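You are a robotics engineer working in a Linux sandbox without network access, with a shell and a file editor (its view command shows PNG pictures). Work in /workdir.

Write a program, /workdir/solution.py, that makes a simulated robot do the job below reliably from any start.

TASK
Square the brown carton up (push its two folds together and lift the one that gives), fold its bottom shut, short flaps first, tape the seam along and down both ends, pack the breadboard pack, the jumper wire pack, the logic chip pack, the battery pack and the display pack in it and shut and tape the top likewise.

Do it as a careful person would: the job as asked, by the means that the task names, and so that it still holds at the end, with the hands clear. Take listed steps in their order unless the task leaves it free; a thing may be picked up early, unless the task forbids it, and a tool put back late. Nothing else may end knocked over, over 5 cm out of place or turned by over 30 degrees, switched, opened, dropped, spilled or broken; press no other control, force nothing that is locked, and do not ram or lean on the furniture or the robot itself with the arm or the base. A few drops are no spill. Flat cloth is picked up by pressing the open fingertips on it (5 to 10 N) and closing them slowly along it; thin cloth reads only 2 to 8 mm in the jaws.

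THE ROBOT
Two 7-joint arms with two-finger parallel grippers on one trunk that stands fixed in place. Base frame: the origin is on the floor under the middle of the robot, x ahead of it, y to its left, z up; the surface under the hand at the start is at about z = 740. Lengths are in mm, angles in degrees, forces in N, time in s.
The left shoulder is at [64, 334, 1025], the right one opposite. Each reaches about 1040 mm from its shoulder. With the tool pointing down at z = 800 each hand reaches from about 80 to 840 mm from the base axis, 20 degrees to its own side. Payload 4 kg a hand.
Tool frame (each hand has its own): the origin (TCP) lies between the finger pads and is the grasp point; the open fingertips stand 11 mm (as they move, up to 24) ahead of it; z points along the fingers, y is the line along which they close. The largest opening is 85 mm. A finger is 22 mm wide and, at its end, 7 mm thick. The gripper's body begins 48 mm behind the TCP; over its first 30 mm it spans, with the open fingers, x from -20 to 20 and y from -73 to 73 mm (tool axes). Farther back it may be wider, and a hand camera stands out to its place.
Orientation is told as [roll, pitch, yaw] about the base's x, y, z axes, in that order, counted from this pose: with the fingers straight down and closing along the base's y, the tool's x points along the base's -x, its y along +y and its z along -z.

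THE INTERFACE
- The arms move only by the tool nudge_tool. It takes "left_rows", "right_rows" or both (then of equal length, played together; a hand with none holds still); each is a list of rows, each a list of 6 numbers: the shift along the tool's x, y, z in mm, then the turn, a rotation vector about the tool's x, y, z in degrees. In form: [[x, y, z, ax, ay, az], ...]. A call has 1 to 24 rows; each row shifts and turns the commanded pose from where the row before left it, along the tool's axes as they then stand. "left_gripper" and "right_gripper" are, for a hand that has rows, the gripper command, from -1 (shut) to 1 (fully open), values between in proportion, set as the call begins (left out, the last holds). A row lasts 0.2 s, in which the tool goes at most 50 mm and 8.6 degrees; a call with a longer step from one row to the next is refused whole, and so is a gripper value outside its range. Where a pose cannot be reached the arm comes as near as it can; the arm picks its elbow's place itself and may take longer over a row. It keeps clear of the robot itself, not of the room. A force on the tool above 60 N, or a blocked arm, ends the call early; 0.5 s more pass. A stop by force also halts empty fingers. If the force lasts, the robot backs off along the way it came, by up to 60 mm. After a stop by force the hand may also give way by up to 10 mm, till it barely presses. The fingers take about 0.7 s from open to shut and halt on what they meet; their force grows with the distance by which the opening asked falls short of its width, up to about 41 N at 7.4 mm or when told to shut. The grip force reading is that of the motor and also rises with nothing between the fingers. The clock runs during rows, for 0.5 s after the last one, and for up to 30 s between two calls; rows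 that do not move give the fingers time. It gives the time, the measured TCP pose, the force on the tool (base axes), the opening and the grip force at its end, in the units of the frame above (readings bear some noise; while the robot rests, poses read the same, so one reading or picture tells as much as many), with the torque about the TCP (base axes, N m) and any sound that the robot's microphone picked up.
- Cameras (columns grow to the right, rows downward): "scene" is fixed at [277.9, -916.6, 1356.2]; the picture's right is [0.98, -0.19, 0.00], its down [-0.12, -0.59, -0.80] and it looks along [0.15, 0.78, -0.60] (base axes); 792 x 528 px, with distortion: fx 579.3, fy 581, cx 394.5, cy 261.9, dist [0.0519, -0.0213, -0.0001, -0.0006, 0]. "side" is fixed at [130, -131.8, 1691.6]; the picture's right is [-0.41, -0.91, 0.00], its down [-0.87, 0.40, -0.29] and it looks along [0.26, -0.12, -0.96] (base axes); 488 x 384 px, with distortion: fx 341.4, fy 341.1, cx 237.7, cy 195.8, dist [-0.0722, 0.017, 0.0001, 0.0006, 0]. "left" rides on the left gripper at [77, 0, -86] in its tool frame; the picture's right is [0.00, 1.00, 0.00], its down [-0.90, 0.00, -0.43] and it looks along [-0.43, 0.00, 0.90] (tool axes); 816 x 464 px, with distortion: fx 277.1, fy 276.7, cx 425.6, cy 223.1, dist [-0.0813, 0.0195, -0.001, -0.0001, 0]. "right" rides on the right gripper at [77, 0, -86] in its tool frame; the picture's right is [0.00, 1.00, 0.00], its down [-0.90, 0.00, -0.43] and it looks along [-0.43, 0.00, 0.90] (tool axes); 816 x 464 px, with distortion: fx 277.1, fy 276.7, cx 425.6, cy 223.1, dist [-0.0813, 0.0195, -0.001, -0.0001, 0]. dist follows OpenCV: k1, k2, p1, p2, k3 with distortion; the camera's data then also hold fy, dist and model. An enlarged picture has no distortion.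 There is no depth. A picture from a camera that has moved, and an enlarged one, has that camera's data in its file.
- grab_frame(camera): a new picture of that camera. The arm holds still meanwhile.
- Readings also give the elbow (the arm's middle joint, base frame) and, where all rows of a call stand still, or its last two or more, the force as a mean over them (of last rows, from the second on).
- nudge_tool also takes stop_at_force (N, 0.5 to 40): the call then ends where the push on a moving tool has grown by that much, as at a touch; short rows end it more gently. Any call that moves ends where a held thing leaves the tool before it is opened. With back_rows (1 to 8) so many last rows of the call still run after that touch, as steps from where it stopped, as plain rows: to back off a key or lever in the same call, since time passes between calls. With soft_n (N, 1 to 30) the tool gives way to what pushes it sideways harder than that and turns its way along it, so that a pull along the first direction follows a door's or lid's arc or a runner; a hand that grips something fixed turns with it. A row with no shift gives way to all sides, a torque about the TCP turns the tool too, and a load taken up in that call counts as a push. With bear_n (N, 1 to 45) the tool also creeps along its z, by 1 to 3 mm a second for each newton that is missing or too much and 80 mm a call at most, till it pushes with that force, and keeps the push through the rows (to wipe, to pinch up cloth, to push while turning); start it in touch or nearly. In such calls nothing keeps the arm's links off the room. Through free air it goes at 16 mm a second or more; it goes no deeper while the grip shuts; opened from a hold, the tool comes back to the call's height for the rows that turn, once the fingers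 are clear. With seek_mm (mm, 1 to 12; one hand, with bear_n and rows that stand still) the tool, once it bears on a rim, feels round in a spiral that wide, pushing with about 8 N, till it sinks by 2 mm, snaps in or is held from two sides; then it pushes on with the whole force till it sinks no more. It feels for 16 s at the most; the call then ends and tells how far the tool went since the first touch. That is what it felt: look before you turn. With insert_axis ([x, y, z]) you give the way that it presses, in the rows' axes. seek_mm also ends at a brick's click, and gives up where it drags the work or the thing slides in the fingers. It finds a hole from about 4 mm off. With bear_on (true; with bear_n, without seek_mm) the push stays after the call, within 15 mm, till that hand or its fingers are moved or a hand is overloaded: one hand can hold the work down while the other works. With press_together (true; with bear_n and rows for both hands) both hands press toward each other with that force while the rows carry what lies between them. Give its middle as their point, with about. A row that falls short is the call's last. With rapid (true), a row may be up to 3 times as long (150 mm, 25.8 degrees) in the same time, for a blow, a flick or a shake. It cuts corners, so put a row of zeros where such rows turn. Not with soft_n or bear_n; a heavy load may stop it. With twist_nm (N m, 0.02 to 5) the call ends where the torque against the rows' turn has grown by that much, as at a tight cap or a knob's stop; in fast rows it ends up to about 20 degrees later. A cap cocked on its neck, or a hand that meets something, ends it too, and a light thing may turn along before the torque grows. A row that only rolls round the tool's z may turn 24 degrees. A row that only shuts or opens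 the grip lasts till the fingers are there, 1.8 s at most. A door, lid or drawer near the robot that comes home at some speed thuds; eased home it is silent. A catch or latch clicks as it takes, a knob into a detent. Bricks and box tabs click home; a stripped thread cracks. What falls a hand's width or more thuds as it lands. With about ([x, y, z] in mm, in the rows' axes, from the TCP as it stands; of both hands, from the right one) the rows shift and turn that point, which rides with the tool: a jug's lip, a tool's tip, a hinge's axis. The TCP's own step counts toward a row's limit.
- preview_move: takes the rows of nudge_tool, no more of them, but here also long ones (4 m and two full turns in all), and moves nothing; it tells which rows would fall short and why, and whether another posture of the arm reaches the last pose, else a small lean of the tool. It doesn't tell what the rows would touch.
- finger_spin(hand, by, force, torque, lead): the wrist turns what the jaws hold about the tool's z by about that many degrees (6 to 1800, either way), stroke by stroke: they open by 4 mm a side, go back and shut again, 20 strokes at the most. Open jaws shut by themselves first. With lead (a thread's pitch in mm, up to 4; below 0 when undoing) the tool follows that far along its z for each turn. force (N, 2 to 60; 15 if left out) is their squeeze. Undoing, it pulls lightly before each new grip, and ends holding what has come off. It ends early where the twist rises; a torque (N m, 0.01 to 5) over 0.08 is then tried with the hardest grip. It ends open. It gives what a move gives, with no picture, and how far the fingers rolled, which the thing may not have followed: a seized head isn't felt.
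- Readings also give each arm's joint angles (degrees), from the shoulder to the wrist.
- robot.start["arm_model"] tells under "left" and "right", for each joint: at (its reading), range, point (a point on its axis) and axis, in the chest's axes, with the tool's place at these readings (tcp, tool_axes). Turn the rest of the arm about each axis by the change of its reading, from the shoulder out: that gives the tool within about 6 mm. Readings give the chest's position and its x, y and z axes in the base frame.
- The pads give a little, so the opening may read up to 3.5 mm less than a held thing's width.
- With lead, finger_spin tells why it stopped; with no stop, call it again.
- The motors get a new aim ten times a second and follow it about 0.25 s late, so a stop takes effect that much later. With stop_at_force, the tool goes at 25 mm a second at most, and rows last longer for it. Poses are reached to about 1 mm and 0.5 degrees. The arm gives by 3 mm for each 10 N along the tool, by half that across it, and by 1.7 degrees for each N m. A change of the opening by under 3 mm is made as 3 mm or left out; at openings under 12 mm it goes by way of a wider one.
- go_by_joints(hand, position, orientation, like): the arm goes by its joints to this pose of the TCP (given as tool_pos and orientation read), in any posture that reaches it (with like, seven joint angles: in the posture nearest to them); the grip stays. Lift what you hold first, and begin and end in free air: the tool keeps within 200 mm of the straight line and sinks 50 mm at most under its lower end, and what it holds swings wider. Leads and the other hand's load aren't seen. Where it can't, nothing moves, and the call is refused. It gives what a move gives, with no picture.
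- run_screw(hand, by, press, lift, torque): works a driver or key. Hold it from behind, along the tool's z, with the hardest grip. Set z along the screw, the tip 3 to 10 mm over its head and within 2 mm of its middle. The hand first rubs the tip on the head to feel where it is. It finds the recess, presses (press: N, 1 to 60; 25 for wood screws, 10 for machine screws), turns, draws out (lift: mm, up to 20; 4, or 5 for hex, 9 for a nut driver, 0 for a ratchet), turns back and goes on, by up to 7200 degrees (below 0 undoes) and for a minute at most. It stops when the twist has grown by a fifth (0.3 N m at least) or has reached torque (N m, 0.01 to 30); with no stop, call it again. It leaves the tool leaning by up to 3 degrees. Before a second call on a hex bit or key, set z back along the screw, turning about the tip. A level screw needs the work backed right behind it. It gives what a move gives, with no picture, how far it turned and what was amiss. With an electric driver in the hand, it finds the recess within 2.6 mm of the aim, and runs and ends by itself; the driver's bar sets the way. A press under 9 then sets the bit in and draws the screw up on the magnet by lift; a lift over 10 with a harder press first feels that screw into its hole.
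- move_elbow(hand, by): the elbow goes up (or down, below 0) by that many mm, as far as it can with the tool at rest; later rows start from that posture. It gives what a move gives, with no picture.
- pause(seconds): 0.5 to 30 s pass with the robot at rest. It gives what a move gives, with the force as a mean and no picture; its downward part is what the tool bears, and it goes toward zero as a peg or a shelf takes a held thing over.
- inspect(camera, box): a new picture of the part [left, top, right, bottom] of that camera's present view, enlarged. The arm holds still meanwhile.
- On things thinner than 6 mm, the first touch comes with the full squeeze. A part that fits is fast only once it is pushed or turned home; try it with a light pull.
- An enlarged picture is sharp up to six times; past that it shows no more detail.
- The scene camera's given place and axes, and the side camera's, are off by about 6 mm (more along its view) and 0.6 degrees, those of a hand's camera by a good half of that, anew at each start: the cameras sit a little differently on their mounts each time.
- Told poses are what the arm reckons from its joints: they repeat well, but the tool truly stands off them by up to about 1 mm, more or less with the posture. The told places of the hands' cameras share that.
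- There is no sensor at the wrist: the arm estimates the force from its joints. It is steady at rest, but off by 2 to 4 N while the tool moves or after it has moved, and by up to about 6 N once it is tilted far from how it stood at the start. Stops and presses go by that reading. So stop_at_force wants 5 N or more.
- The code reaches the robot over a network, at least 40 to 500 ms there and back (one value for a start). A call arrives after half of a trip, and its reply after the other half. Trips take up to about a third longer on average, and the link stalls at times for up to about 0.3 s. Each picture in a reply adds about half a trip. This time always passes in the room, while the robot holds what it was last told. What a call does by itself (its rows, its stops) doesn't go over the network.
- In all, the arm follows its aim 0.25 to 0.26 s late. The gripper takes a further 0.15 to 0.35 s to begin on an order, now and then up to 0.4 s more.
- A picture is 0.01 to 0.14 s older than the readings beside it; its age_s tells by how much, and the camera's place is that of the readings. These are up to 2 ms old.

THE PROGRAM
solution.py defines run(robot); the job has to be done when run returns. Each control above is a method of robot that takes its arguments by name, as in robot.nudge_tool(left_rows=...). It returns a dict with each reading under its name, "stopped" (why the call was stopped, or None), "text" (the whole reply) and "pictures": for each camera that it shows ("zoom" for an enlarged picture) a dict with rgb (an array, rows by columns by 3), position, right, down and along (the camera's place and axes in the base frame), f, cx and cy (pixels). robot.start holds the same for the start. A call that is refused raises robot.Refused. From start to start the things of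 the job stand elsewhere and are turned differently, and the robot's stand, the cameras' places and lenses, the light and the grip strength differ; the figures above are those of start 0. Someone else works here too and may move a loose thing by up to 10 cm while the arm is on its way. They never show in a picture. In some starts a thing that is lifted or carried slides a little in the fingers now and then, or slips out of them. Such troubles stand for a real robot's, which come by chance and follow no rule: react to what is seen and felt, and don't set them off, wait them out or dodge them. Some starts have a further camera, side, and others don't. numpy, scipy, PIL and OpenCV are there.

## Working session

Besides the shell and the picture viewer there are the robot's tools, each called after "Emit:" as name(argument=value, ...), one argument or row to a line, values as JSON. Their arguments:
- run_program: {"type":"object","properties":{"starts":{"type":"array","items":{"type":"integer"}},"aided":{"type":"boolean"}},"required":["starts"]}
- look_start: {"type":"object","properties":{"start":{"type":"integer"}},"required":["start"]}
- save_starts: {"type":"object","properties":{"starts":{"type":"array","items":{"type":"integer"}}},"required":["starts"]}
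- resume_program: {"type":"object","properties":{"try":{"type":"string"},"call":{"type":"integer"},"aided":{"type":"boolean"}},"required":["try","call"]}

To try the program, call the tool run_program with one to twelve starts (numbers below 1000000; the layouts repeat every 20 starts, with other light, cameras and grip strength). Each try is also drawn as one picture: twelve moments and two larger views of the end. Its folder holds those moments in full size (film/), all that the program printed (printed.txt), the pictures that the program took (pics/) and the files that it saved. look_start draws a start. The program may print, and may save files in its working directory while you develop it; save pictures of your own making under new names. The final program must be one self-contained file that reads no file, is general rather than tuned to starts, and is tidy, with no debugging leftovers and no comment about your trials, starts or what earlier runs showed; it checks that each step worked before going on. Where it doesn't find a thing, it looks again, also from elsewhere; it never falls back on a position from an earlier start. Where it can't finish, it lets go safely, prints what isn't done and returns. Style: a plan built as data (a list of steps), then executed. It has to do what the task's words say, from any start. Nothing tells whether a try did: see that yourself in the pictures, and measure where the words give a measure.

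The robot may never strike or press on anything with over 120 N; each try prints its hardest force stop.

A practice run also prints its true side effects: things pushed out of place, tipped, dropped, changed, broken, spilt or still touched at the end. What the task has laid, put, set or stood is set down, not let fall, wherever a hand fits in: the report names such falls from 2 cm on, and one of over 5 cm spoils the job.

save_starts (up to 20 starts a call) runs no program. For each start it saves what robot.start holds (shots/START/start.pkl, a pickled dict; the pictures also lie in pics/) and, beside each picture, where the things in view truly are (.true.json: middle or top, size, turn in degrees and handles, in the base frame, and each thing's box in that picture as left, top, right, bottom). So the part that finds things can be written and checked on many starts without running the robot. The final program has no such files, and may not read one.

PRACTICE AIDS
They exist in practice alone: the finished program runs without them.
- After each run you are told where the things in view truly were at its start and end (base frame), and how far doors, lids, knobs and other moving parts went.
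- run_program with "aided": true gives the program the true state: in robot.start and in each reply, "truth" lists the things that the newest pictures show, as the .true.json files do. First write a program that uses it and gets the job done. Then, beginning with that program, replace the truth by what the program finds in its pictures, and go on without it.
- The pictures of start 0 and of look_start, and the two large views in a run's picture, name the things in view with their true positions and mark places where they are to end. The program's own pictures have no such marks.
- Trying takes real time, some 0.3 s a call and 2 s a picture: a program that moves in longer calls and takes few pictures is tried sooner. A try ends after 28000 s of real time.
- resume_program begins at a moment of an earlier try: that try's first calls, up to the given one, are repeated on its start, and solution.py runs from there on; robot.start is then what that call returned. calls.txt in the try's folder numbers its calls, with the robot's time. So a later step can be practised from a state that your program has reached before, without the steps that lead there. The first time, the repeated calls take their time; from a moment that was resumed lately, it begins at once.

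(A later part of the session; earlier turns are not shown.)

Emit:
run_program(
  starts=[1,3,6,9,10,12,14,15,16,18],
  aided=true,
)

```text
start 1: the program ran to its end; ended at 21 s after 6 calls; force stops 0; side effects: none; picture: runs/046_start1/film.png
truly, at the start (base frame, mm): brown carton middle [486.0, -227.0, 742.0], turned -90.0 degrees; breadboard pack middle [363.0, 66.0, 753.0], turned -81.0 degrees; brown carton inside top [446.0, -227.0, 818.0], turned -90.0 degrees; jumper wire pack middle [368.0, -19.0, 758.0], turned -81.0 degrees; logic chip pack middle [477.0, 87.0, 756.0], turned -81.0 degrees; battery pack middle [469.0, 1.0, 757.0], turned -81.0 degrees; display pack middle [559.0, 16.0, 755.0], turned -81.0 degrees; brown carton back wall middle [485.0, -376.0, 751.0], turned to 178.0 degrees (shut 90.0, open 0.0); brown carton back top flap middle [569.0, -377.0, 751.0], turned to 0.0 degrees (shut 90.0, open 0.0); brown carton right wall middle [485.0, -407.0, 744.0], turned to 2.0 degrees (shut 90.0, open 0.0); brown carton back bottom flap middle [402.0, -376.0, 751.0], turned to 0.0 degrees (shut 90.0, open 0.0); brown carton right top flap middle [565.0, -407.0, 744.0], turned to -0.0 degrees (shut 90.0, open 0.0); brown carton left wall middle [486.0, -196.0, 748.0], turned to 2.0 degrees (shut 90.0, open 0.0); brown carton front top flap middle [569.0, -227.0, 742.0], turned to 0.0 degrees (shut 90.0, open 0.0); brown carton right bottom flap middle [405.0, -406.0, 744.0], turned to -0.0 degrees (shut 90.0, open 0.0); brown carton left top flap middle [566.0, -197.0, 748.0], turned to 0.0 degrees (shut 90.0, open 0.0)
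truly, at the end (base frame, mm): brown carton middle [486.0, -227.0, 742.0], turned -90.0 degrees; breadboard pack middle [363.0, 66.0, 753.0], turned -81.0 degrees; brown carton inside top [446.0, -227.0, 818.0], turned -90.0 degrees; jumper wire pack middle [368.0, -19.0, 758.0], turned -81.0 degrees; logic chip pack middle [477.0, 87.0, 756.0], turned -81.0 degrees; battery pack middle [469.0, 1.0, 757.0], turned -81.0 degrees; display pack middle [559.0, 16.0, 755.0], turned -81.0 degrees; black goods tray middle [449.0, 40.0, 746.0], turned -81.0 degrees; brown carton left bottom flap middle [406.0, -196.0, 748.0], turned to 0.0 degrees (shut 90.0, open 0.0); brown carton left wall middle [486.0, -196.0, 748.0], turned to 2.0 degrees (shut 90.0, open 0.0); brown carton front bottom flap middle [402.0, -226.0, 742.0], turned to 0.0 degrees (shut 90.0, open 0.0); red tape gun middle [456.0, -591.0, 769.0], turned -1.0 degrees; orange resistor module middle [578.0, 248.0, 767.0], turned -90.0 degrees; brown carton left top flap middle [566.0, -197.0, 748.0], turned to 0.0 degrees (shut 90.0, open 0.0); brown resistor module middle [578.0, 293.0, 767.0], turned -90.0 degrees; brown carton front top flap middle [569.0, -227.0, 742.0], turned to 0.0 degrees (shut 90.0, open 0.0)
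truly, parts that move: brown carton back wall turns from 90 (shut) to 0 (open) degrees: 178 at the start, 178 to 178 on the way, 178 at the end; brown carton back top flap turns from 90 (shut) to 0 (open) degrees: 0 at the start, 0 to 0 on the way, 0 at the end; brown carton right wall turns from 90 (shut) to 0 (open) degrees: 2 at the start, 2 to 2 on the way, 2 at the end; brown carton back bottom flap turns from 90 (shut) to 0 (open) degrees: 0 at the start, 0 to 0 on the way, 0 at the end; brown carton right top flap turns from 90 (shut) to 0 (open) degrees: -0 at the start, -0 to -0 on the way, -0 at the end; brown carton left wall turns from 90 (shut) to 0 (open) degrees: 2 at the start, 2 to 2 on the way, 2 at the end; brown carton front top flap turns from 90 (shut) to 0 (open) degrees: 0 at the start, 0 to 0 on the way, 0 at the end; brown carton right bottom flap turns from 90 (shut) to 0 (open) degrees: -0 at the start, -0 to -0 on the way, -0 at the end

start 3: the program ran to its end; ended at 24 s after 6 calls; force stops 0; side effects: none; picture: runs/046_start3/film.png
truly, at the start (base frame, mm): brown carton middle [407.0, -173.0, 742.0], turned -80.0 degrees; breadboard pack middle [480.0, 31.0, 753.0], turned 95.0 degrees; brown carton inside top [368.0, -180.0, 818.0], turned -80.0 degrees; jumper wire pack middle [482.0, 117.0, 758.0], turned 95.0 degrees; logic chip pack middle [365.0, 18.0, 756.0], turned 95.0 degrees; battery pack middle [379.0, 104.0, 757.0], turned 95.0 degrees; display pack middle [289.0, 96.0, 755.0], turned 95.0 degrees; orange resistor module middle [528.0, 298.0, 767.0], turned -90.0 degrees; link module middle [579.0, 298.0, 767.0], turned -90.0 degrees; transistor module middle [630.0, 298.0, 767.0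], turned -90.0 degrees; brown resistor module middle [528.0, 343.0, 767.0], turned -90.0 degrees; brown carton back top flap middle [516.0, -306.0, 751.0], turned to 0.0 degrees (shut 90.0, open 0.0); link module middle [579.0, 343.0, 767.0], turned -90.0 degrees; brown carton right top flap middle [517.0, -337.0, 744.0], turned to -0.0 degrees (shut 90.0, open 0.0); black goods tray middle [396.0, 64.0, 746.0], turned 95.0 degrees; brown carton back wall middle [433.0, -321.0, 751.0], turned to 178.0 degrees (shut 90.0, open 0.0)
truly, at the end (base frame, mm): brown carton middle [407.0, -173.0, 742.0], turned -80.0 degrees; breadboard pack middle [480.0, 31.0, 753.0], turned 95.0 degrees; brown carton inside top [368.0, -180.0, 818.0], turned -80.0 degrees; jumper wire pack middle [482.0, 117.0, 758.0], turned 95.0 degrees; logic chip pack middle [365.0, 18.0, 756.0], turned 95.0 degrees; battery pack middle [379.0, 104.0, 757.0], turned 95.0 degrees; display pack middle [289.0, 96.0, 755.0], turned 95.0 degrees; black goods tray middle [396.0, 64.0, 746.0], turned 95.0 degrees; brown carton left wall middle [401.0, -144.0, 748.0], turned to 2.0 degrees (shut 90.0, open 0.0); brown carton left bottom flap middle [323.0, -158.0, 748.0], turned to 0.0 degrees (shut 90.0, open 0.0); brown carton left top flap middle [480.0, -130.0, 748.0], turned to 0.0 degrees (shut 90.0, open 0.0); red tape gun middle [452.0, -550.0, 769.0], turned 2.0 degrees; brown carton front bottom flap middle [324.0, -188.0, 742.0], turned to 0.0 degrees (shut 90.0, open 0.0); brown carton front top flap middle [489.0, -159.0, 742.0], turned to 0.0 degrees (shut 90.0, open 0.0); orange resistor module middle [528.0, 298.0, 767.0], turned -90.0 degrees; link module middle [579.0, 298.0, 767.0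], turned -90.0 degrees
truly, parts that move: brown carton back top flap turns from 90 (shut) to 0 (open) degrees: 0 at the start, 0 to 0 on the way, 0 at the end; brown carton right top flap turns from 90 (shut) to 0 (open) degrees: -0 at the start, -0 to -0 on the way, -0 at the end; brown carton back wall turns from 90 (shut) to 0 (open) degrees: 178 at the start, 178 to 178 on the way, 178 at the end; brown carton left wall turns from 90 (shut) to 0 (open) degrees: 2 at the start, 2 to 2 on the way, 2 at the end; brown carton left top flap turns from 90 (shut) to 0 (open) degrees: 0 at the start, 0 to 0 on the way, 0 at the end; brown carton front top flap turns from 90 (shut) to 0 (open) degrees: 0 at the start, 0 to 0 on the way, 0 at the end; brown carton left bottom flap turns from 90 (shut) to 0 (open) degrees: 0 at the start, 0 to 0 on the way, 0 at the end; brown carton front bottom flap turns from 90 (shut) to 0 (open) degrees: 0 at the start, 0 to 0 on the way, 0 at the end

start 6: the program ran to its end; ended at 25 s after 6 calls; force stops 0; side effects: none; picture: runs/046_start6/film.png
truly, at the start (base frame, mm): brown carton middle [434.0, -194.0, 742.0], turned -108.0 degrees; breadboard pack middle [388.0, 134.0, 753.0], turned -96.0 degrees; brown carton inside top [396.0, -181.0, 818.0], turned -108.0 degrees; jumper wire pack middle [370.0, 51.0, 758.0], turned -96.0 degrees; logic chip pack middle [503.0, 125.0, 756.0], turned -96.0 degrees; battery pack middle [473.0, 44.0, 757.0], turned -96.0 degrees; display pack middle [564.0, 35.0, 755.0], turned -96.0 degrees; brown carton back top flap middle [466.0, -363.0, 751.0], turned to 0.0 degrees (shut 90.0, open 0.0); brown carton right top flap middle [453.0, -390.0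, 744.0], turned to -0.0 degrees (shut 90.0, open 0.0); brown carton back wall middle [386.0, -336.0, 751.0], turned to 178.0 degrees (shut 90.0, open 0.0); brown carton front top flap middle [513.0, -220.0, 742.0], turned to 0.0 degrees (shut 90.0, open 0.0); orange resistor module middle [578.0, 298.0, 767.0], turned -90.0 degrees; red tape gun middle [523.0, -579.0, 769.0], turned -5.0 degrees; brown carton left top flap middle [519.0, -191.0, 748.0], turned to 0.0 degrees (shut 90.0, open 0.0); black goods tray middle [464.0, 87.0, 746.0], turned -96.0 degrees; brown carton back bottom flap middle [307.0, -310.0, 751.0], turned to 0.0 degrees (shut 90.0, open 0.0)
truly, at the end (base frame, mm): brown carton middle [434.0, -194.0, 742.0], turned -108.0 degrees; breadboard pack middle [388.0, 134.0, 753.0], turned -96.0 degrees; brown carton inside top [396.0, -181.0, 818.0], turned -108.0 degrees; jumper wire pack middle [370.0, 51.0, 758.0], turned -96.0 degrees; logic chip pack middle [503.0, 125.0, 756.0], turned -96.0 degrees; battery pack middle [473.0, 44.0, 757.0], turned -96.0 degrees; display pack middle [564.0, 35.0, 755.0], turned -96.0 degrees; black goods tray middle [464.0, 87.0, 746.0], turned -96.0 degrees; brown carton left bottom flap middle [367.0, -140.0, 748.0], turned to 0.0 degrees (shut 90.0, open 0.0); brown carton left wall middle [443.0, -165.0, 748.0], turned to 2.0 degrees (shut 90.0, open 0.0); brown carton front bottom flap middle [354.0, -168.0, 742.0], turned to 0.0 degrees (shut 90.0, open 0.0); orange resistor module middle [578.0, 298.0, 767.0], turned -90.0 degrees; red tape gun middle [523.0, -579.0, 769.0], turned -5.0 degrees; brown carton left top flap middle [519.0, -191.0, 748.0], turned to 0.0 degrees (shut 90.0, open 0.0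); link module middle [629.0, 298.0, 767.0], turned -90.0 degrees; brown resistor module middle [578.0, 343.0, 767.0], turned -90.0 degrees
truly, parts that move: brown carton back top flap turns from 90 (shut) to 0 (open) degrees: 0 at the start, 0 to 0 on the way, 0 at the end; brown carton right top flap turns from 90 (shut) to 0 (open) degrees: -0 at the start, -0 to -0 on the way, -0 at the end; brown carton back wall turns from 90 (shut) to 0 (open) degrees: 178 at the start, 178 to 178 on the way, 178 at the end; brown carton front top flap turns from 90 (shut) to 0 (open) degrees: 0 at the start, 0 to 0 on the way, 0 at the end; brown carton left top flap turns from 90 (shut) to 0 (open) degrees: 0 at the start, 0 to 0 on the way, 0 at the end; brown carton back bottom flap turns from 90 (shut) to 0 (open) degrees: 0 at the start, 0 to 0 on the way, 0 at the end; brown carton left wall turns from 90 (shut) to 0 (open) degrees: 2 at the start, 2 to 2 on the way, 2 at the end; brown carton left bottom flap turns from 90 (shut) to 0 (open) degrees: 0 at the start, 0 to 0 on the way, 0 at the end

start 9: the program ran to its end; ended at 24 s after 6 calls; force stops 0; side effects: none; picture: runs/046_start9/film.png
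truly, at the start (base frame, mm): brown carton middle [478.0, -253.0, 742.0], turned -87.0 degrees; breadboard pack middle [459.0, -24.0, 753.0], turned -7.0 degrees; brown carton inside top [439.0, -255.0, 818.0], turned -87.0 degrees; jumper wire pack middle [542.0, -44.0, 758.0], turned -7.0 degrees; logic chip pack middle [471.0, 91.0, 756.0], turned -7.0 degrees; battery pack middle [551.0, 59.0, 757.0], turned -7.0 degrees; display pack middle [562.0, 149.0, 755.0], turned -7.0 degrees; black goods tray middle [508.0, 51.0, 746.0], turned -7.0 degrees; brown carton back wall middle [487.0, -402.0, 751.0], turned to 178.0 degrees (shut 90.0, open 0.0); orange resistor module middle [578.0, 248.0, 767.0], turned -90.0 degrees; brown carton back bottom flap middle [404.0, -407.0, 751.0], turned to 0.0 degrees (shut 90.0, open 0.0); brown carton right wall middle [489.0, -432.0, 744.0], turned to 2.0 degrees (shut 90.0, open 0.0); brown carton right bottom flap middle [409.0, -437.0, 744.0], turned to -0.0 degrees (shut 90.0, open 0.0); brown carton back top flap middle [571.0, -397.0, 751.0], turned to 0.0 degrees (shut 90.0, open 0.0); link module middle [629.0, 248.0, 767.0], turned -90.0 degrees; brown carton left wall middle [477.0, -222.0, 748.0], turned to 2.0 degrees (shut 90.0, open 0.0)
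truly, at the end (base frame, mm): brown carton middle [478.0, -253.0, 742.0], turned -87.0 degrees; breadboard pack middle [459.0, -24.0, 753.0], turned -7.0 degrees; brown carton inside top [439.0, -255.0, 818.0], turned -87.0 degrees; jumper wire pack middle [542.0, -44.0, 758.0], turned -7.0 degrees; logic chip pack middle [471.0, 91.0, 756.0], turned -7.0 degrees; battery pack middle [551.0, 59.0, 757.0], turned -7.0 degrees; display pack middle [562.0, 149.0, 755.0], turned -7.0 degrees; black goods tray middle [508.0, 51.0, 746.0], turned -7.0 degrees; orange resistor module middle [578.0, 248.0, 767.0], turned -90.0 degrees; link module middle [629.0, 248.0, 767.0], turned -90.0 degrees; brown resistor module middle [578.0, 293.0, 767.0], turned -90.0 degrees; red tape gun middle [467.0, -596.0, 769.0], turned -24.0 degrees; brown carton left wall middle [477.0, -222.0, 748.0], turned to 2.0 degrees (shut 90.0, open 0.0); brown carton left top flap middle [556.0, -218.0, 748.0], turned to 0.0 degrees (shut 90.0, open 0.0); brown carton left bottom flap middle [397.0, -227.0, 748.0], turned to 0.0 degrees (shut 90.0, open 0.0); transistor module middle [680.0, 248.0, 767.0], turned -90.0 degrees
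truly, parts that move: brown carton back wall turns from 90 (shut) to 0 (open) degrees: 178 at the start, 178 to 178 on the way, 178 at the end; brown carton back bottom flap turns from 90 (shut) to 0 (open) degrees: 0 at the start, 0 to 0 on the way, 0 at the end; brown carton right wall turns from 90 (shut) to 0 (open) degrees: 2 at the start, 2 to 2 on the way, 2 at the end; brown carton right bottom flap turns from 90 (shut) to 0 (open) degrees: -0 at the start, -0 to -0 on the way, -0 at the end; brown carton back top flap turns from 90 (shut) to 0 (open) degrees: 0 at the start, 0 to 0 on the way, 0 at the end; brown carton left wall turns from 90 (shut) to 0 (open) degrees: 2 at the start, 2 to 2 on the way, 2 at the end; brown carton left bottom flap turns from 90 (shut) to 0 (open) degrees: 0 at the start, 0 to 0 on the way, 0 at the end; brown carton front bottom flap turns from 90 (shut) to 0 (open) degrees: 0 at the start, 0 to 0 on the way, 0 at the end

start 10: the program ran to its end; ended at 22 s after 6 calls; force stops 0; side effects: none; picture: runs/046_start10/film.png
truly, at the start (base frame, mm): brown carton middle [382.0, -174.0, 742.0], turned -80.0 degrees; breadboard pack middle [386.0, 39.0, 753.0], turned -9.0 degrees; brown carton inside top [343.0, -181.0, 818.0], turned -80.0 degrees; jumper wire pack middle [468.0, 16.0, 758.0], turned -9.0 degrees; logic chip pack middle [402.0, 153.0, 756.0], turned -9.0 degrees; battery pack middle [482.0, 118.0, 757.0], turned -9.0 degrees; display pack middle [496.0, 208.0, 755.0], turned -9.0 degrees; brown carton back top flap middle [491.0, -308.0, 751.0], turned to 0.0 degrees (shut 90.0, open 0.0); carton leaflet middle [683.0, -153.0, 873.0], turned -85.0 degrees; brown carton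 back wall middle [408.0, -322.0, 751.0], turned to 178.0 degrees (shut 90.0, open 0.0); black goods tray middle [438.0, 112.0, 746.0], turned -9.0 degrees; brown carton front top flap middle [465.0, -160.0, 742.0], turned to 0.0 degrees (shut 90.0, open 0.0); orange resistor module middle [528.0, 298.0, 767.0], turned -90.0 degrees; brown carton left top flap middle [456.0, -131.0, 748.0], turned to 0.0 degrees (shut 90.0, open 0.0); link module middle [579.0, 298.0, 767.0], turned -90.0 degrees; transistor module middle [630.0, 298.0, 767.0], turned -90.0 degrees
truly, at the end (base frame, mm): brown carton middle [382.0, -174.0, 742.0], turned -80.0 degrees; breadboard pack middle [386.0, 39.0, 753.0], turned -9.0 degrees; brown carton inside top [343.0, -181.0, 818.0], turned -80.0 degrees; jumper wire pack middle [468.0, 16.0, 758.0], turned -9.0 degrees; logic chip pack middle [402.0, 153.0, 756.0], turned -9.0 degrees; battery pack middle [482.0, 118.0, 757.0], turned -9.0 degrees; display pack middle [496.0, 208.0, 755.0], turned -9.0 degrees; black goods tray middle [438.0, 112.0, 746.0], turned -9.0 degrees; orange resistor module middle [528.0, 298.0, 767.0], turned -90.0 degrees; brown carton left top flap middle [456.0, -131.0, 748.0], turned to 0.0 degrees (shut 90.0, open 0.0); brown carton left wall middle [377.0, -145.0, 748.0], turned to 2.0 degrees (shut 90.0, open 0.0); link module middle [579.0, 298.0, 767.0], turned -90.0 degrees; brown resistor module middle [528.0, 343.0, 767.0], turned -90.0 degrees; red tape gun middle [414.0, -550.0, 769.0], turned -21.0 degrees; brown carton front top flap middle [465.0, -160.0, 742.0], turned to 0.0 degrees (shut 90.0, open 0.0); brown carton left bottom flap middle [299.0, -159.0, 748.0], turned to 0.0 degrees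 (shut 90.0, open 0.0)
truly, parts that move: brown carton back top flap turns from 90 (shut) to 0 (open) degrees: 0 at the start, 0 to 0 on the way, 0 at the end; brown carton back wall turns from 90 (shut) to 0 (open) degrees: 178 at the start, 178 to 178 on the way, 178 at the end; brown carton front top flap turns from 90 (shut) to 0 (open) degrees: 0 at the start, 0 to 0 on the way, 0 at the end; brown carton left top flap turns from 90 (shut) to 0 (open) degrees: 0 at the start, 0 to 0 on the way, 0 at the end; brown carton left wall turns from 90 (shut) to 0 (open) degrees: 2 at the start, 2 to 2 on the way, 2 at the end; brown carton left bottom flap turns from 90 (shut) to 0 (open) degrees: 0 at the start, 0 to 0 on the way, 0 at the end; brown carton front bottom flap turns from 90 (shut) to 0 (open) degrees: 0 at the start, 0 to 0 on the way, 0 at the end

start 12: the program ran to its end; ended at 19 s after 6 calls; force stops 0; side effects: none; picture: runs/046_start12/film.png
truly, at the start (base frame, mm): breadboard pack middle [383.0, 68.0, 753.0], turned -83.0 degrees; brown carton inside top [400.0, -261.0, 818.0], turned -106.0 degrees; jumper wire pack middle [384.0, -18.0, 758.0], turned -83.0 degrees; logic chip pack middle [497.0, 84.0, 756.0], turned -83.0 degrees; battery pack middle [486.0, -2.0, 757.0], turned -83.0 degrees; display pack middle [576.0, 9.0, 755.0], turned -83.0 degrees; brown carton back top flap middle [476.0, -440.0, 751.0], turned to 0.0 degrees (shut 90.0, open 0.0); brown carton right top flap middle [463.0, -467.0, 744.0], turned to -0.0 degrees (shut 90.0, open 0.0); red tape gun middle [524.0, -609.0, 769.0], turned -7.0 degrees; transistor module middle [578.0, 288.0, 767.0], turned -90.0 degrees; brown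 carton back wall middle [395.0, -416.0, 751.0], turned to 178.0 degrees (shut 90.0, open 0.0); brown carton right wall middle [387.0, -445.0, 744.0], turned to 2.0 degrees (shut 90.0, open 0.0); orange resistor module middle [629.0, 288.0, 767.0], turned -90.0 degrees; brown resistor module middle [578.0, 243.0, 767.0], turned -90.0 degrees; brown carton back bottom flap middle [315.0, -392.0, 751.0], turned to 0.0 degrees (shut 90.0, open 0.0); brown carton right bottom flap middle [310.0, -422.0, 744.0], turned to -0.0 degrees (shut 90.0, open 0.0)
truly, at the end (base frame, mm): brown carton middle [438.0, -272.0, 742.0], turned -106.0 degrees; breadboard pack middle [383.0, 68.0, 753.0], turned -83.0 degrees; brown carton inside top [400.0, -261.0, 818.0], turned -106.0 degrees; jumper wire pack middle [384.0, -18.0, 758.0], turned -83.0 degrees; logic chip pack middle [497.0, 84.0, 756.0], turned -83.0 degrees; battery pack middle [486.0, -2.0, 757.0], turned -83.0 degrees; display pack middle [576.0, 9.0, 755.0], turned -83.0 degrees; black goods tray middle [467.0, 38.0, 746.0], turned -83.0 degrees; orange resistor module middle [578.0, 198.0, 767.0], turned -90.0 degrees; brown carton left bottom flap middle [370.0, -220.0, 748.0], turned to 0.0 degrees (shut 90.0, open 0.0); brown resistor module middle [578.0, 243.0, 767.0], turned -90.0 degrees; link module middle [629.0, 198.0, 767.0], turned -90.0 degrees; brown carton left wall middle [446.0, -243.0, 748.0], turned to 2.0 degrees (shut 90.0, open 0.0); red tape gun middle [524.0, -609.0, 769.0], turned -7.0 degrees; brown carton front bottom flap middle [357.0, -248.0, 742.0], turned to 0.0 degrees (shut 90.0, open 0.0); link module middle [629.0, 243.0, 767.0], turned -90.0 degrees
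truly, parts that move: brown carton back top flap turns from 90 (shut) to 0 (open) degrees: 0 at the start, 0 to 0 on the way, 0 at the end; brown carton right top flap turns from 90 (shut) to 0 (open) degrees: -0 at the start, -0 to -0 on the way, -0 at the end; brown carton back wall turns from 90 (shut) to 0 (open) degrees: 178 at the start, 178 to 178 on the way, 178 at the end; brown carton right wall turns from 90 (shut) to 0 (open) degrees: 2 at the start, 2 to 2 on the way, 2 at the end; brown carton back bottom flap turns from 90 (shut) to 0 (open) degrees: 0 at the start, 0 to 0 on the way, 0 at the end; brown carton right bottom flap turns from 90 (shut) to 0 (open) degrees: -0 at the start, -0 to -0 on the way, -0 at the end; brown carton left bottom flap turns from 90 (shut) to 0 (open) degrees: 0 at the start, 0 to 0 on the way, 0 at the end; brown carton left wall turns from 90 (shut) to 0 (open) degrees: 2 at the start, 2 to 2 on the way, 2 at the end

start 14: the program ran to its end; ended at 19 s after 6 calls; force stops 0; side effects: none; picture: runs/046_start14/film.png
truly, at the start (base frame, mm): brown carton middle [446.0, -175.0, 742.0], turned -115.0 degrees; breadboard pack middle [307.0, 185.0, 753.0], turned -84.0 degrees; brown carton inside top [410.0, -159.0, 818.0], turned -115.0 degrees; jumper wire pack middle [306.0, 99.0, 758.0], turned -84.0 degrees; logic chip pack middle [422.0, 198.0, 756.0], turned -84.0 degrees; battery pack middle [408.0, 113.0, 757.0], turned -84.0 degrees; display pack middle [499.0, 122.0, 755.0], turned -84.0 degrees; orange resistor module middle [528.0, 298.0, 767.0], turned -90.0 degrees; black goods tray middle [391.0, 153.0, 746.0], turned -84.0 degrees; link module middle [579.0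, 298.0, 767.0], turned -90.0 degrees; transistor module middle [630.0, 298.0, 767.0], turned -90.0 degrees; brown carton front top flap middle [522.0, -210.0, 742.0], turned to 0.0 degrees (shut 90.0, open 0.0); brown carton left top flap middle [532.0, -181.0, 748.0], turned to 0.0 degrees (shut 90.0, open 0.0); brown carton back top flap middle [460.0, -346.0, 751.0], turned to 0.0 degrees (shut 90.0, open 0.0); brown carton left wall middle [459.0, -148.0, 748.0], turned to 2.0 degrees (shut 90.0, open 0.0); brown carton back wall middle [383.0, -311.0, 751.0], turned to 178.0 degrees (shut 90.0, open 0.0)
truly, at the end (base frame, mm): brown carton middle [446.0, -175.0, 742.0], turned -115.0 degrees; breadboard pack middle [307.0, 185.0, 753.0], turned -84.0 degrees; brown carton inside top [410.0, -159.0, 818.0], turned -115.0 degrees; jumper wire pack middle [306.0, 99.0, 758.0], turned -84.0 degrees; logic chip pack middle [422.0, 198.0, 756.0], turned -84.0 degrees; battery pack middle [408.0, 113.0, 757.0], turned -84.0 degrees; display pack middle [499.0, 122.0, 755.0], turned -84.0 degrees; black goods tray middle [391.0, 153.0, 746.0], turned -84.0 degrees; orange resistor module middle [528.0, 298.0, 767.0], turned -90.0 degrees; brown carton left bottom flap middle [386.0, -114.0, 748.0], turned to 0.0 degrees (shut 90.0, open 0.0); red tape gun middle [410.0, -562.0, 769.0], turned 6.0 degrees; brown resistor module middle [528.0, 343.0, 767.0], turned -90.0 degrees; link module middle [579.0, 298.0, 767.0], turned -90.0 degrees; brown carton front bottom flap middle [370.0, -140.0, 742.0], turned to 0.0 degrees (shut 90.0, open 0.0); transistor module middle [528.0, 388.0, 767.0], turned -90.0 degrees; link module middle [579.0, 343.0, 767.0], turned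 -90.0 degrees
truly, parts that move: brown carton front top flap turns from 90 (shut) to 0 (open) degrees: 0 at the start, 0 to 0 on the way, 0 at the end; brown carton left top flap turns from 90 (shut) to 0 (open) degrees: 0 at the start, 0 to 0 on the way, 0 at the end; brown carton back top flap turns from 90 (shut) to 0 (open) degrees: 0 at the start, 0 to 0 on the way, 0 at the end; brown carton left wall turns from 90 (shut) to 0 (open) degrees: 2 at the start, 2 to 2 on the way, 2 at the end; brown carton back wall turns from 90 (shut) to 0 (open) degrees: 178 at the start, 178 to 178 on the way, 178 at the end; brown carton left bottom flap turns from 90 (shut) to 0 (open) degrees: 0 at the start, 0 to 0 on the way, 0 at the end; brown carton front bottom flap turns from 90 (shut) to 0 (open) degrees: 0 at the start, 0 to 0 on the way, 0 at the end; brown carton back bottom flap turns from 90 (shut) to 0 (open) degrees: 0 at the start, 0 to 0 on the way, 0 at the end

start 15: the program ran to its end; ended at 21 s after 6 calls; force stops 0; side effects: none; picture: runs/046_start15/film.png
truly, at the start (base frame, mm): brown carton middle [471.0, -154.0, 742.0], turned -110.0 degrees; breadboard pack middle [387.0, 159.0, 753.0], turned -95.0 degrees; brown carton inside top [433.0, -141.0, 818.0], turned -110.0 degrees; jumper wire pack middle [370.0, 76.0, 758.0], turned -95.0 degrees; logic chip pack middle [502.0, 152.0, 756.0], turned -95.0 degrees; battery pack middle [473.0, 70.0, 757.0], turned -95.0 degrees; display pack middle [564.0, 63.0, 755.0], turned -95.0 degrees; black goods tray middle [463.0, 113.0, 746.0], turned -95.0 degrees; brown carton left top flap middle [556.0, -153.0, 748.0], turned to 0.0 degrees (shut 90.0, open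 0.0); brown carton front top flap middle [550.0, -182.0, 742.0], turned to 0.0 degrees (shut 90.0, open 0.0); brown carton left wall middle [481.0, -126.0, 748.0], turned to 2.0 degrees (shut 90.0, open 0.0); brown carton back top flap middle [499.0, -324.0, 751.0], turned to 0.0 degrees (shut 90.0, open 0.0); brown carton back wall middle [420.0, -295.0, 751.0], turned to 178.0 degrees (shut 90.0, open 0.0); brown carton right top flap middle [485.0, -351.0, 744.0], turned to -0.0 degrees (shut 90.0, open 0.0); brown carton right wall middle [410.0, -324.0, 744.0], turned to 2.0 degrees (shut 90.0, open 0.0); orange resistor module middle [578.0, 348.0, 767.0], turned -90.0 degrees
truly, at the end (base frame, mm): brown carton middle [471.0, -154.0, 742.0], turned -110.0 degrees; breadboard pack middle [387.0, 159.0, 753.0], turned -95.0 degrees; brown carton inside top [433.0, -141.0, 818.0], turned -110.0 degrees; jumper wire pack middle [370.0, 76.0, 758.0], turned -95.0 degrees; logic chip pack middle [502.0, 152.0, 756.0], turned -95.0 degrees; battery pack middle [473.0, 70.0, 757.0], turned -95.0 degrees; display pack middle [564.0, 63.0, 755.0], turned -95.0 degrees; black goods tray middle [463.0, 113.0, 746.0], turned -95.0 degrees; brown carton left bottom flap middle [406.0, -99.0, 748.0], turned to 0.0 degrees (shut 90.0, open 0.0); brown carton front bottom flap middle [392.0, -126.0, 742.0], turned to 0.0 degrees (shut 90.0, open 0.0); brown carton left wall middle [481.0, -126.0, 748.0], turned to 2.0 degrees (shut 90.0, open 0.0); red tape gun middle [494.0, -511.0, 769.0], turned -17.0 degrees; orange resistor module middle [578.0, 348.0, 767.0], turned -90.0 degrees; brown carton left top flap middle [556.0, -153.0, 748.0], turned to 0.0 degrees (shut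 90.0, open 0.0); link module middle [629.0, 348.0, 767.0], turned -90.0 degrees; brown carton front top flap middle [550.0, -182.0, 742.0], turned to 0.0 degrees (shut 90.0, open 0.0)
truly, parts that move: brown carton left top flap turns from 90 (shut) to 0 (open) degrees: 0 at the start, 0 to 0 on the way, 0 at the end; brown carton front top flap turns from 90 (shut) to 0 (open) degrees: 0 at the start, 0 to 0 on the way, 0 at the end; brown carton left wall turns from 90 (shut) to 0 (open) degrees: 2 at the start, 2 to 2 on the way, 2 at the end; brown carton back top flap turns from 90 (shut) to 0 (open) degrees: 0 at the start, 0 to 0 on the way, 0 at the end; brown carton back wall turns from 90 (shut) to 0 (open) degrees: 178 at the start, 178 to 178 on the way, 178 at the end; brown carton right top flap turns from 90 (shut) to 0 (open) degrees: -0 at the start, -0 to -0 on the way, -0 at the end; brown carton right wall turns from 90 (shut) to 0 (open) degrees: 2 at the start, 2 to 2 on the way, 2 at the end; brown carton left bottom flap turns from 90 (shut) to 0 (open) degrees: 0 at the start, 0 to 0 on the way, 0 at the end

start 16: the program ran to its end; ended at 21 s after 6 calls; force stops 0; side effects: none; picture: runs/046_start16/film.png
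truly, at the start (base frame, mm): brown carton middle [435.0, -184.0, 742.0], turned -79.0 degrees; breadboard pack middle [441.0, 38.0, 753.0], turned -1.0 degrees; brown carton inside top [397.0, -192.0, 818.0], turned -79.0 degrees; jumper wire pack middle [526.0, 26.0, 758.0], turned -1.0 degrees; logic chip pack middle [442.0, 153.0, 756.0], turned -1.0 degrees; battery pack middle [525.0, 129.0, 757.0], turned -1.0 degrees; display pack middle [528.0, 220.0, 755.0], turned -1.0 degrees; brown carton back top flap middle [546.0, -316.0, 751.0], turned to 0.0 degrees (shut 90.0, open 0.0); brown carton back wall middle [464.0, -332.0, 751.0], turned to 178.0 degrees (shut 90.0, open 0.0); brown carton back bottom flap middle [381.0, -347.0, 751.0], turned to 0.0 degrees (shut 90.0, open 0.0); red tape gun middle [433.0, -526.0, 769.0], turned -18.0 degrees; brown carton front top flap middle [518.0, -169.0, 742.0], turned to 0.0 degrees (shut 90.0, open 0.0); brown carton left top flap middle [508.0, -140.0, 748.0], turned to 0.0 degrees (shut 90.0, open 0.0); brown carton left wall middle [430.0, -155.0, 748.0], turned to 2.0 degrees (shut 90.0, open 0.0); black goods tray middle [483.0, 117.0, 746.0], turned -1.0 degrees; brown carton front bottom flap middle [353.0, -200.0, 742.0], turned to 0.0 degrees (shut 90.0, open 0.0)
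truly, at the end (base frame, mm): brown carton middle [435.0, -184.0, 742.0], turned -79.0 degrees; breadboard pack middle [441.0, 38.0, 753.0], turned -1.0 degrees; brown carton inside top [397.0, -192.0, 818.0], turned -79.0 degrees; jumper wire pack middle [526.0, 26.0, 758.0], turned -1.0 degrees; logic chip pack middle [442.0, 153.0, 756.0], turned -1.0 degrees; battery pack middle [525.0, 129.0, 757.0], turned -1.0 degrees; display pack middle [528.0, 220.0, 755.0], turned -1.0 degrees; black goods tray middle [483.0, 117.0, 746.0], turned -1.0 degrees; orange resistor module middle [528.0, 298.0, 767.0], turned -90.0 degrees; link module middle [579.0, 298.0, 767.0], turned -90.0 degrees; brown resistor module middle [528.0, 343.0, 767.0], turned -90.0 degrees; transistor module middle [630.0, 298.0, 767.0], turned -90.0 degrees; link module middle [579.0, 343.0, 767.0], turned -90.0 degrees; brown carton left top flap middle [508.0, -140.0, 748.0], turned to 0.0 degrees (shut 90.0, open 0.0); red tape gun middle [433.0, -526.0, 769.0], turned -18.0 degrees; brown carton left wall middle [430.0, -155.0, 748.0], turned to 2.0 degrees (shut 90.0, open 0.0)
truly, parts that move: brown carton back top flap turns from 90 (shut) to 0 (open) degrees: 0 at the start, 0 to 0 on the way, 0 at the end; brown carton back wall turns from 90 (shut) to 0 (open) degrees: 178 at the start, 178 to 178 on the way, 178 at the end; brown carton back bottom flap turns from 90 (shut) to 0 (open) degrees: 0 at the start, 0 to 0 on the way, 0 at the end; brown carton front top flap turns from 90 (shut) to 0 (open) degrees: 0 at the start, 0 to 0 on the way, 0 at the end; brown carton left top flap turns from 90 (shut) to 0 (open) degrees: 0 at the start, 0 to 0 on the way, 0 at the end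; brown carton left wall turns from 90 (shut) to 0 (open) degrees: 2 at the start, 2 to 2 on the way, 2 at the end; brown carton front bottom flap turns from 90 (shut) to 0 (open) degrees: 0 at the start, 0 to 0 on the way, 0 at the end; brown carton left bottom flap turns from 90 (shut) to 0 (open) degrees: 0 at the start, 0 to 0 on the way, 0 at the end

start 18: the program ran to its end; ended at 24 s after 6 calls; force stops 0; side effects: none; picture: runs/046_start18/film.png
truly, at the start (base frame, mm): brown carton middle [389.0, -199.0, 742.0], turned -86.0 degrees; breadboard pack middle [348.0, 154.0, 753.0], turned -96.0 degrees; brown carton inside top [349.0, -202.0, 818.0], turned -86.0 degrees; jumper wire pack middle [329.0, 71.0, 758.0], turned -96.0 degrees; logic chip pack middle [462.0, 144.0, 756.0], turned -96.0 degrees; battery pack middle [432.0, 63.0, 757.0], turned -96.0 degrees; display pack middle [522.0, 54.0, 755.0], turned -96.0 degrees; black goods tray middle [423.0, 106.0, 746.0], turned -96.0 degrees; brown carton back top flap middle [483.0, -343.0, 751.0], turned to 0.0 degrees (shut 90.0, open 0.0); brown carton back wall middle [399.0, -349.0, 751.0], turned to 178.0 degrees (shut 90.0, open 0.0); brown carton right top flap middle [481.0, -373.0, 744.0], turned to -0.0 degrees (shut 90.0, open 0.0); brown carton right wall middle [402.0, -379.0, 744.0], turned to 2.0 degrees (shut 90.0, open 0.0); orange resistor module middle [528.0, 298.0, 767.0], turned -90.0 degrees; brown carton back bottom flap middle [316.0, -355.0, 751.0], turned to 0.0 degrees (shut 90.0, open 0.0); brown carton right bottom flap middle [322.0, -385.0, 744.0], turned to -0.0 degrees (shut 90.0, open 0.0); red tape gun middle [412.0, -552.0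, 769.0], turned 21.0 degrees
truly, at the end (base frame, mm): brown carton middle [389.0, -199.0, 742.0], turned -86.0 degrees; breadboard pack middle [348.0, 154.0, 753.0], turned -96.0 degrees; brown carton inside top [349.0, -202.0, 818.0], turned -86.0 degrees; jumper wire pack middle [329.0, 71.0, 758.0], turned -96.0 degrees; logic chip pack middle [462.0, 144.0, 756.0], turned -96.0 degrees; battery pack middle [432.0, 63.0, 757.0], turned -96.0 degrees; display pack middle [522.0, 54.0, 755.0], turned -96.0 degrees; black goods tray middle [423.0, 106.0, 746.0], turned -96.0 degrees; orange resistor module middle [528.0, 298.0, 767.0], turned -90.0 degrees; red tape gun middle [412.0, -552.0, 769.0], turned 21.0 degrees; brown carton left wall middle [386.0, -169.0, 748.0], turned to 2.0 degrees (shut 90.0, open 0.0); brown carton left top flap middle [466.0, -163.0, 748.0], turned to 0.0 degrees (shut 90.0, open 0.0); brown carton left bottom flap middle [307.0, -175.0, 748.0], turned to 0.0 degrees (shut 90.0, open 0.0); link module middle [579.0, 298.0, 767.0], turned -90.0 degrees; brown resistor module middle [528.0, 343.0, 767.0], turned -90.0 degrees; brown carton front top flap middle [472.0, -193.0, 742.0], turned to 0.0 degrees (shut 90.0, open 0.0)
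truly, parts that move: brown carton back top flap turns from 90 (shut) to 0 (open) degrees: 0 at the start, 0 to 0 on the way, 0 at the end; brown carton back wall turns from 90 (shut) to 0 (open) degrees: 178 at the start, 178 to 178 on the way, 178 at the end; brown carton right top flap turns from 90 (shut) to 0 (open) degrees: -0 at the start, -0 to -0 on the way, -0 at the end; brown carton right wall turns from 90 (shut) to 0 (open) degrees: 2 at the start, 2 to 2 on the way, 2 at the end; brown carton back bottom flap turns from 90 (shut) to 0 (open) degrees: 0 at the start, 0 to 0 on the way, 0 at the end; brown carton right bottom flap turns from 90 (shut) to 0 (open) degrees: -0 at the start, -0 to -0 on the way, -0 at the end; brown carton left top flap turns from 90 (shut) to 0 (open) degrees: 0 at the start, 0 to 0 on the way, 0 at the end; brown carton left wall turns from 90 (shut) to 0 (open) degrees: 2 at the start, 2 to 2 on the way, 2 at the end
```

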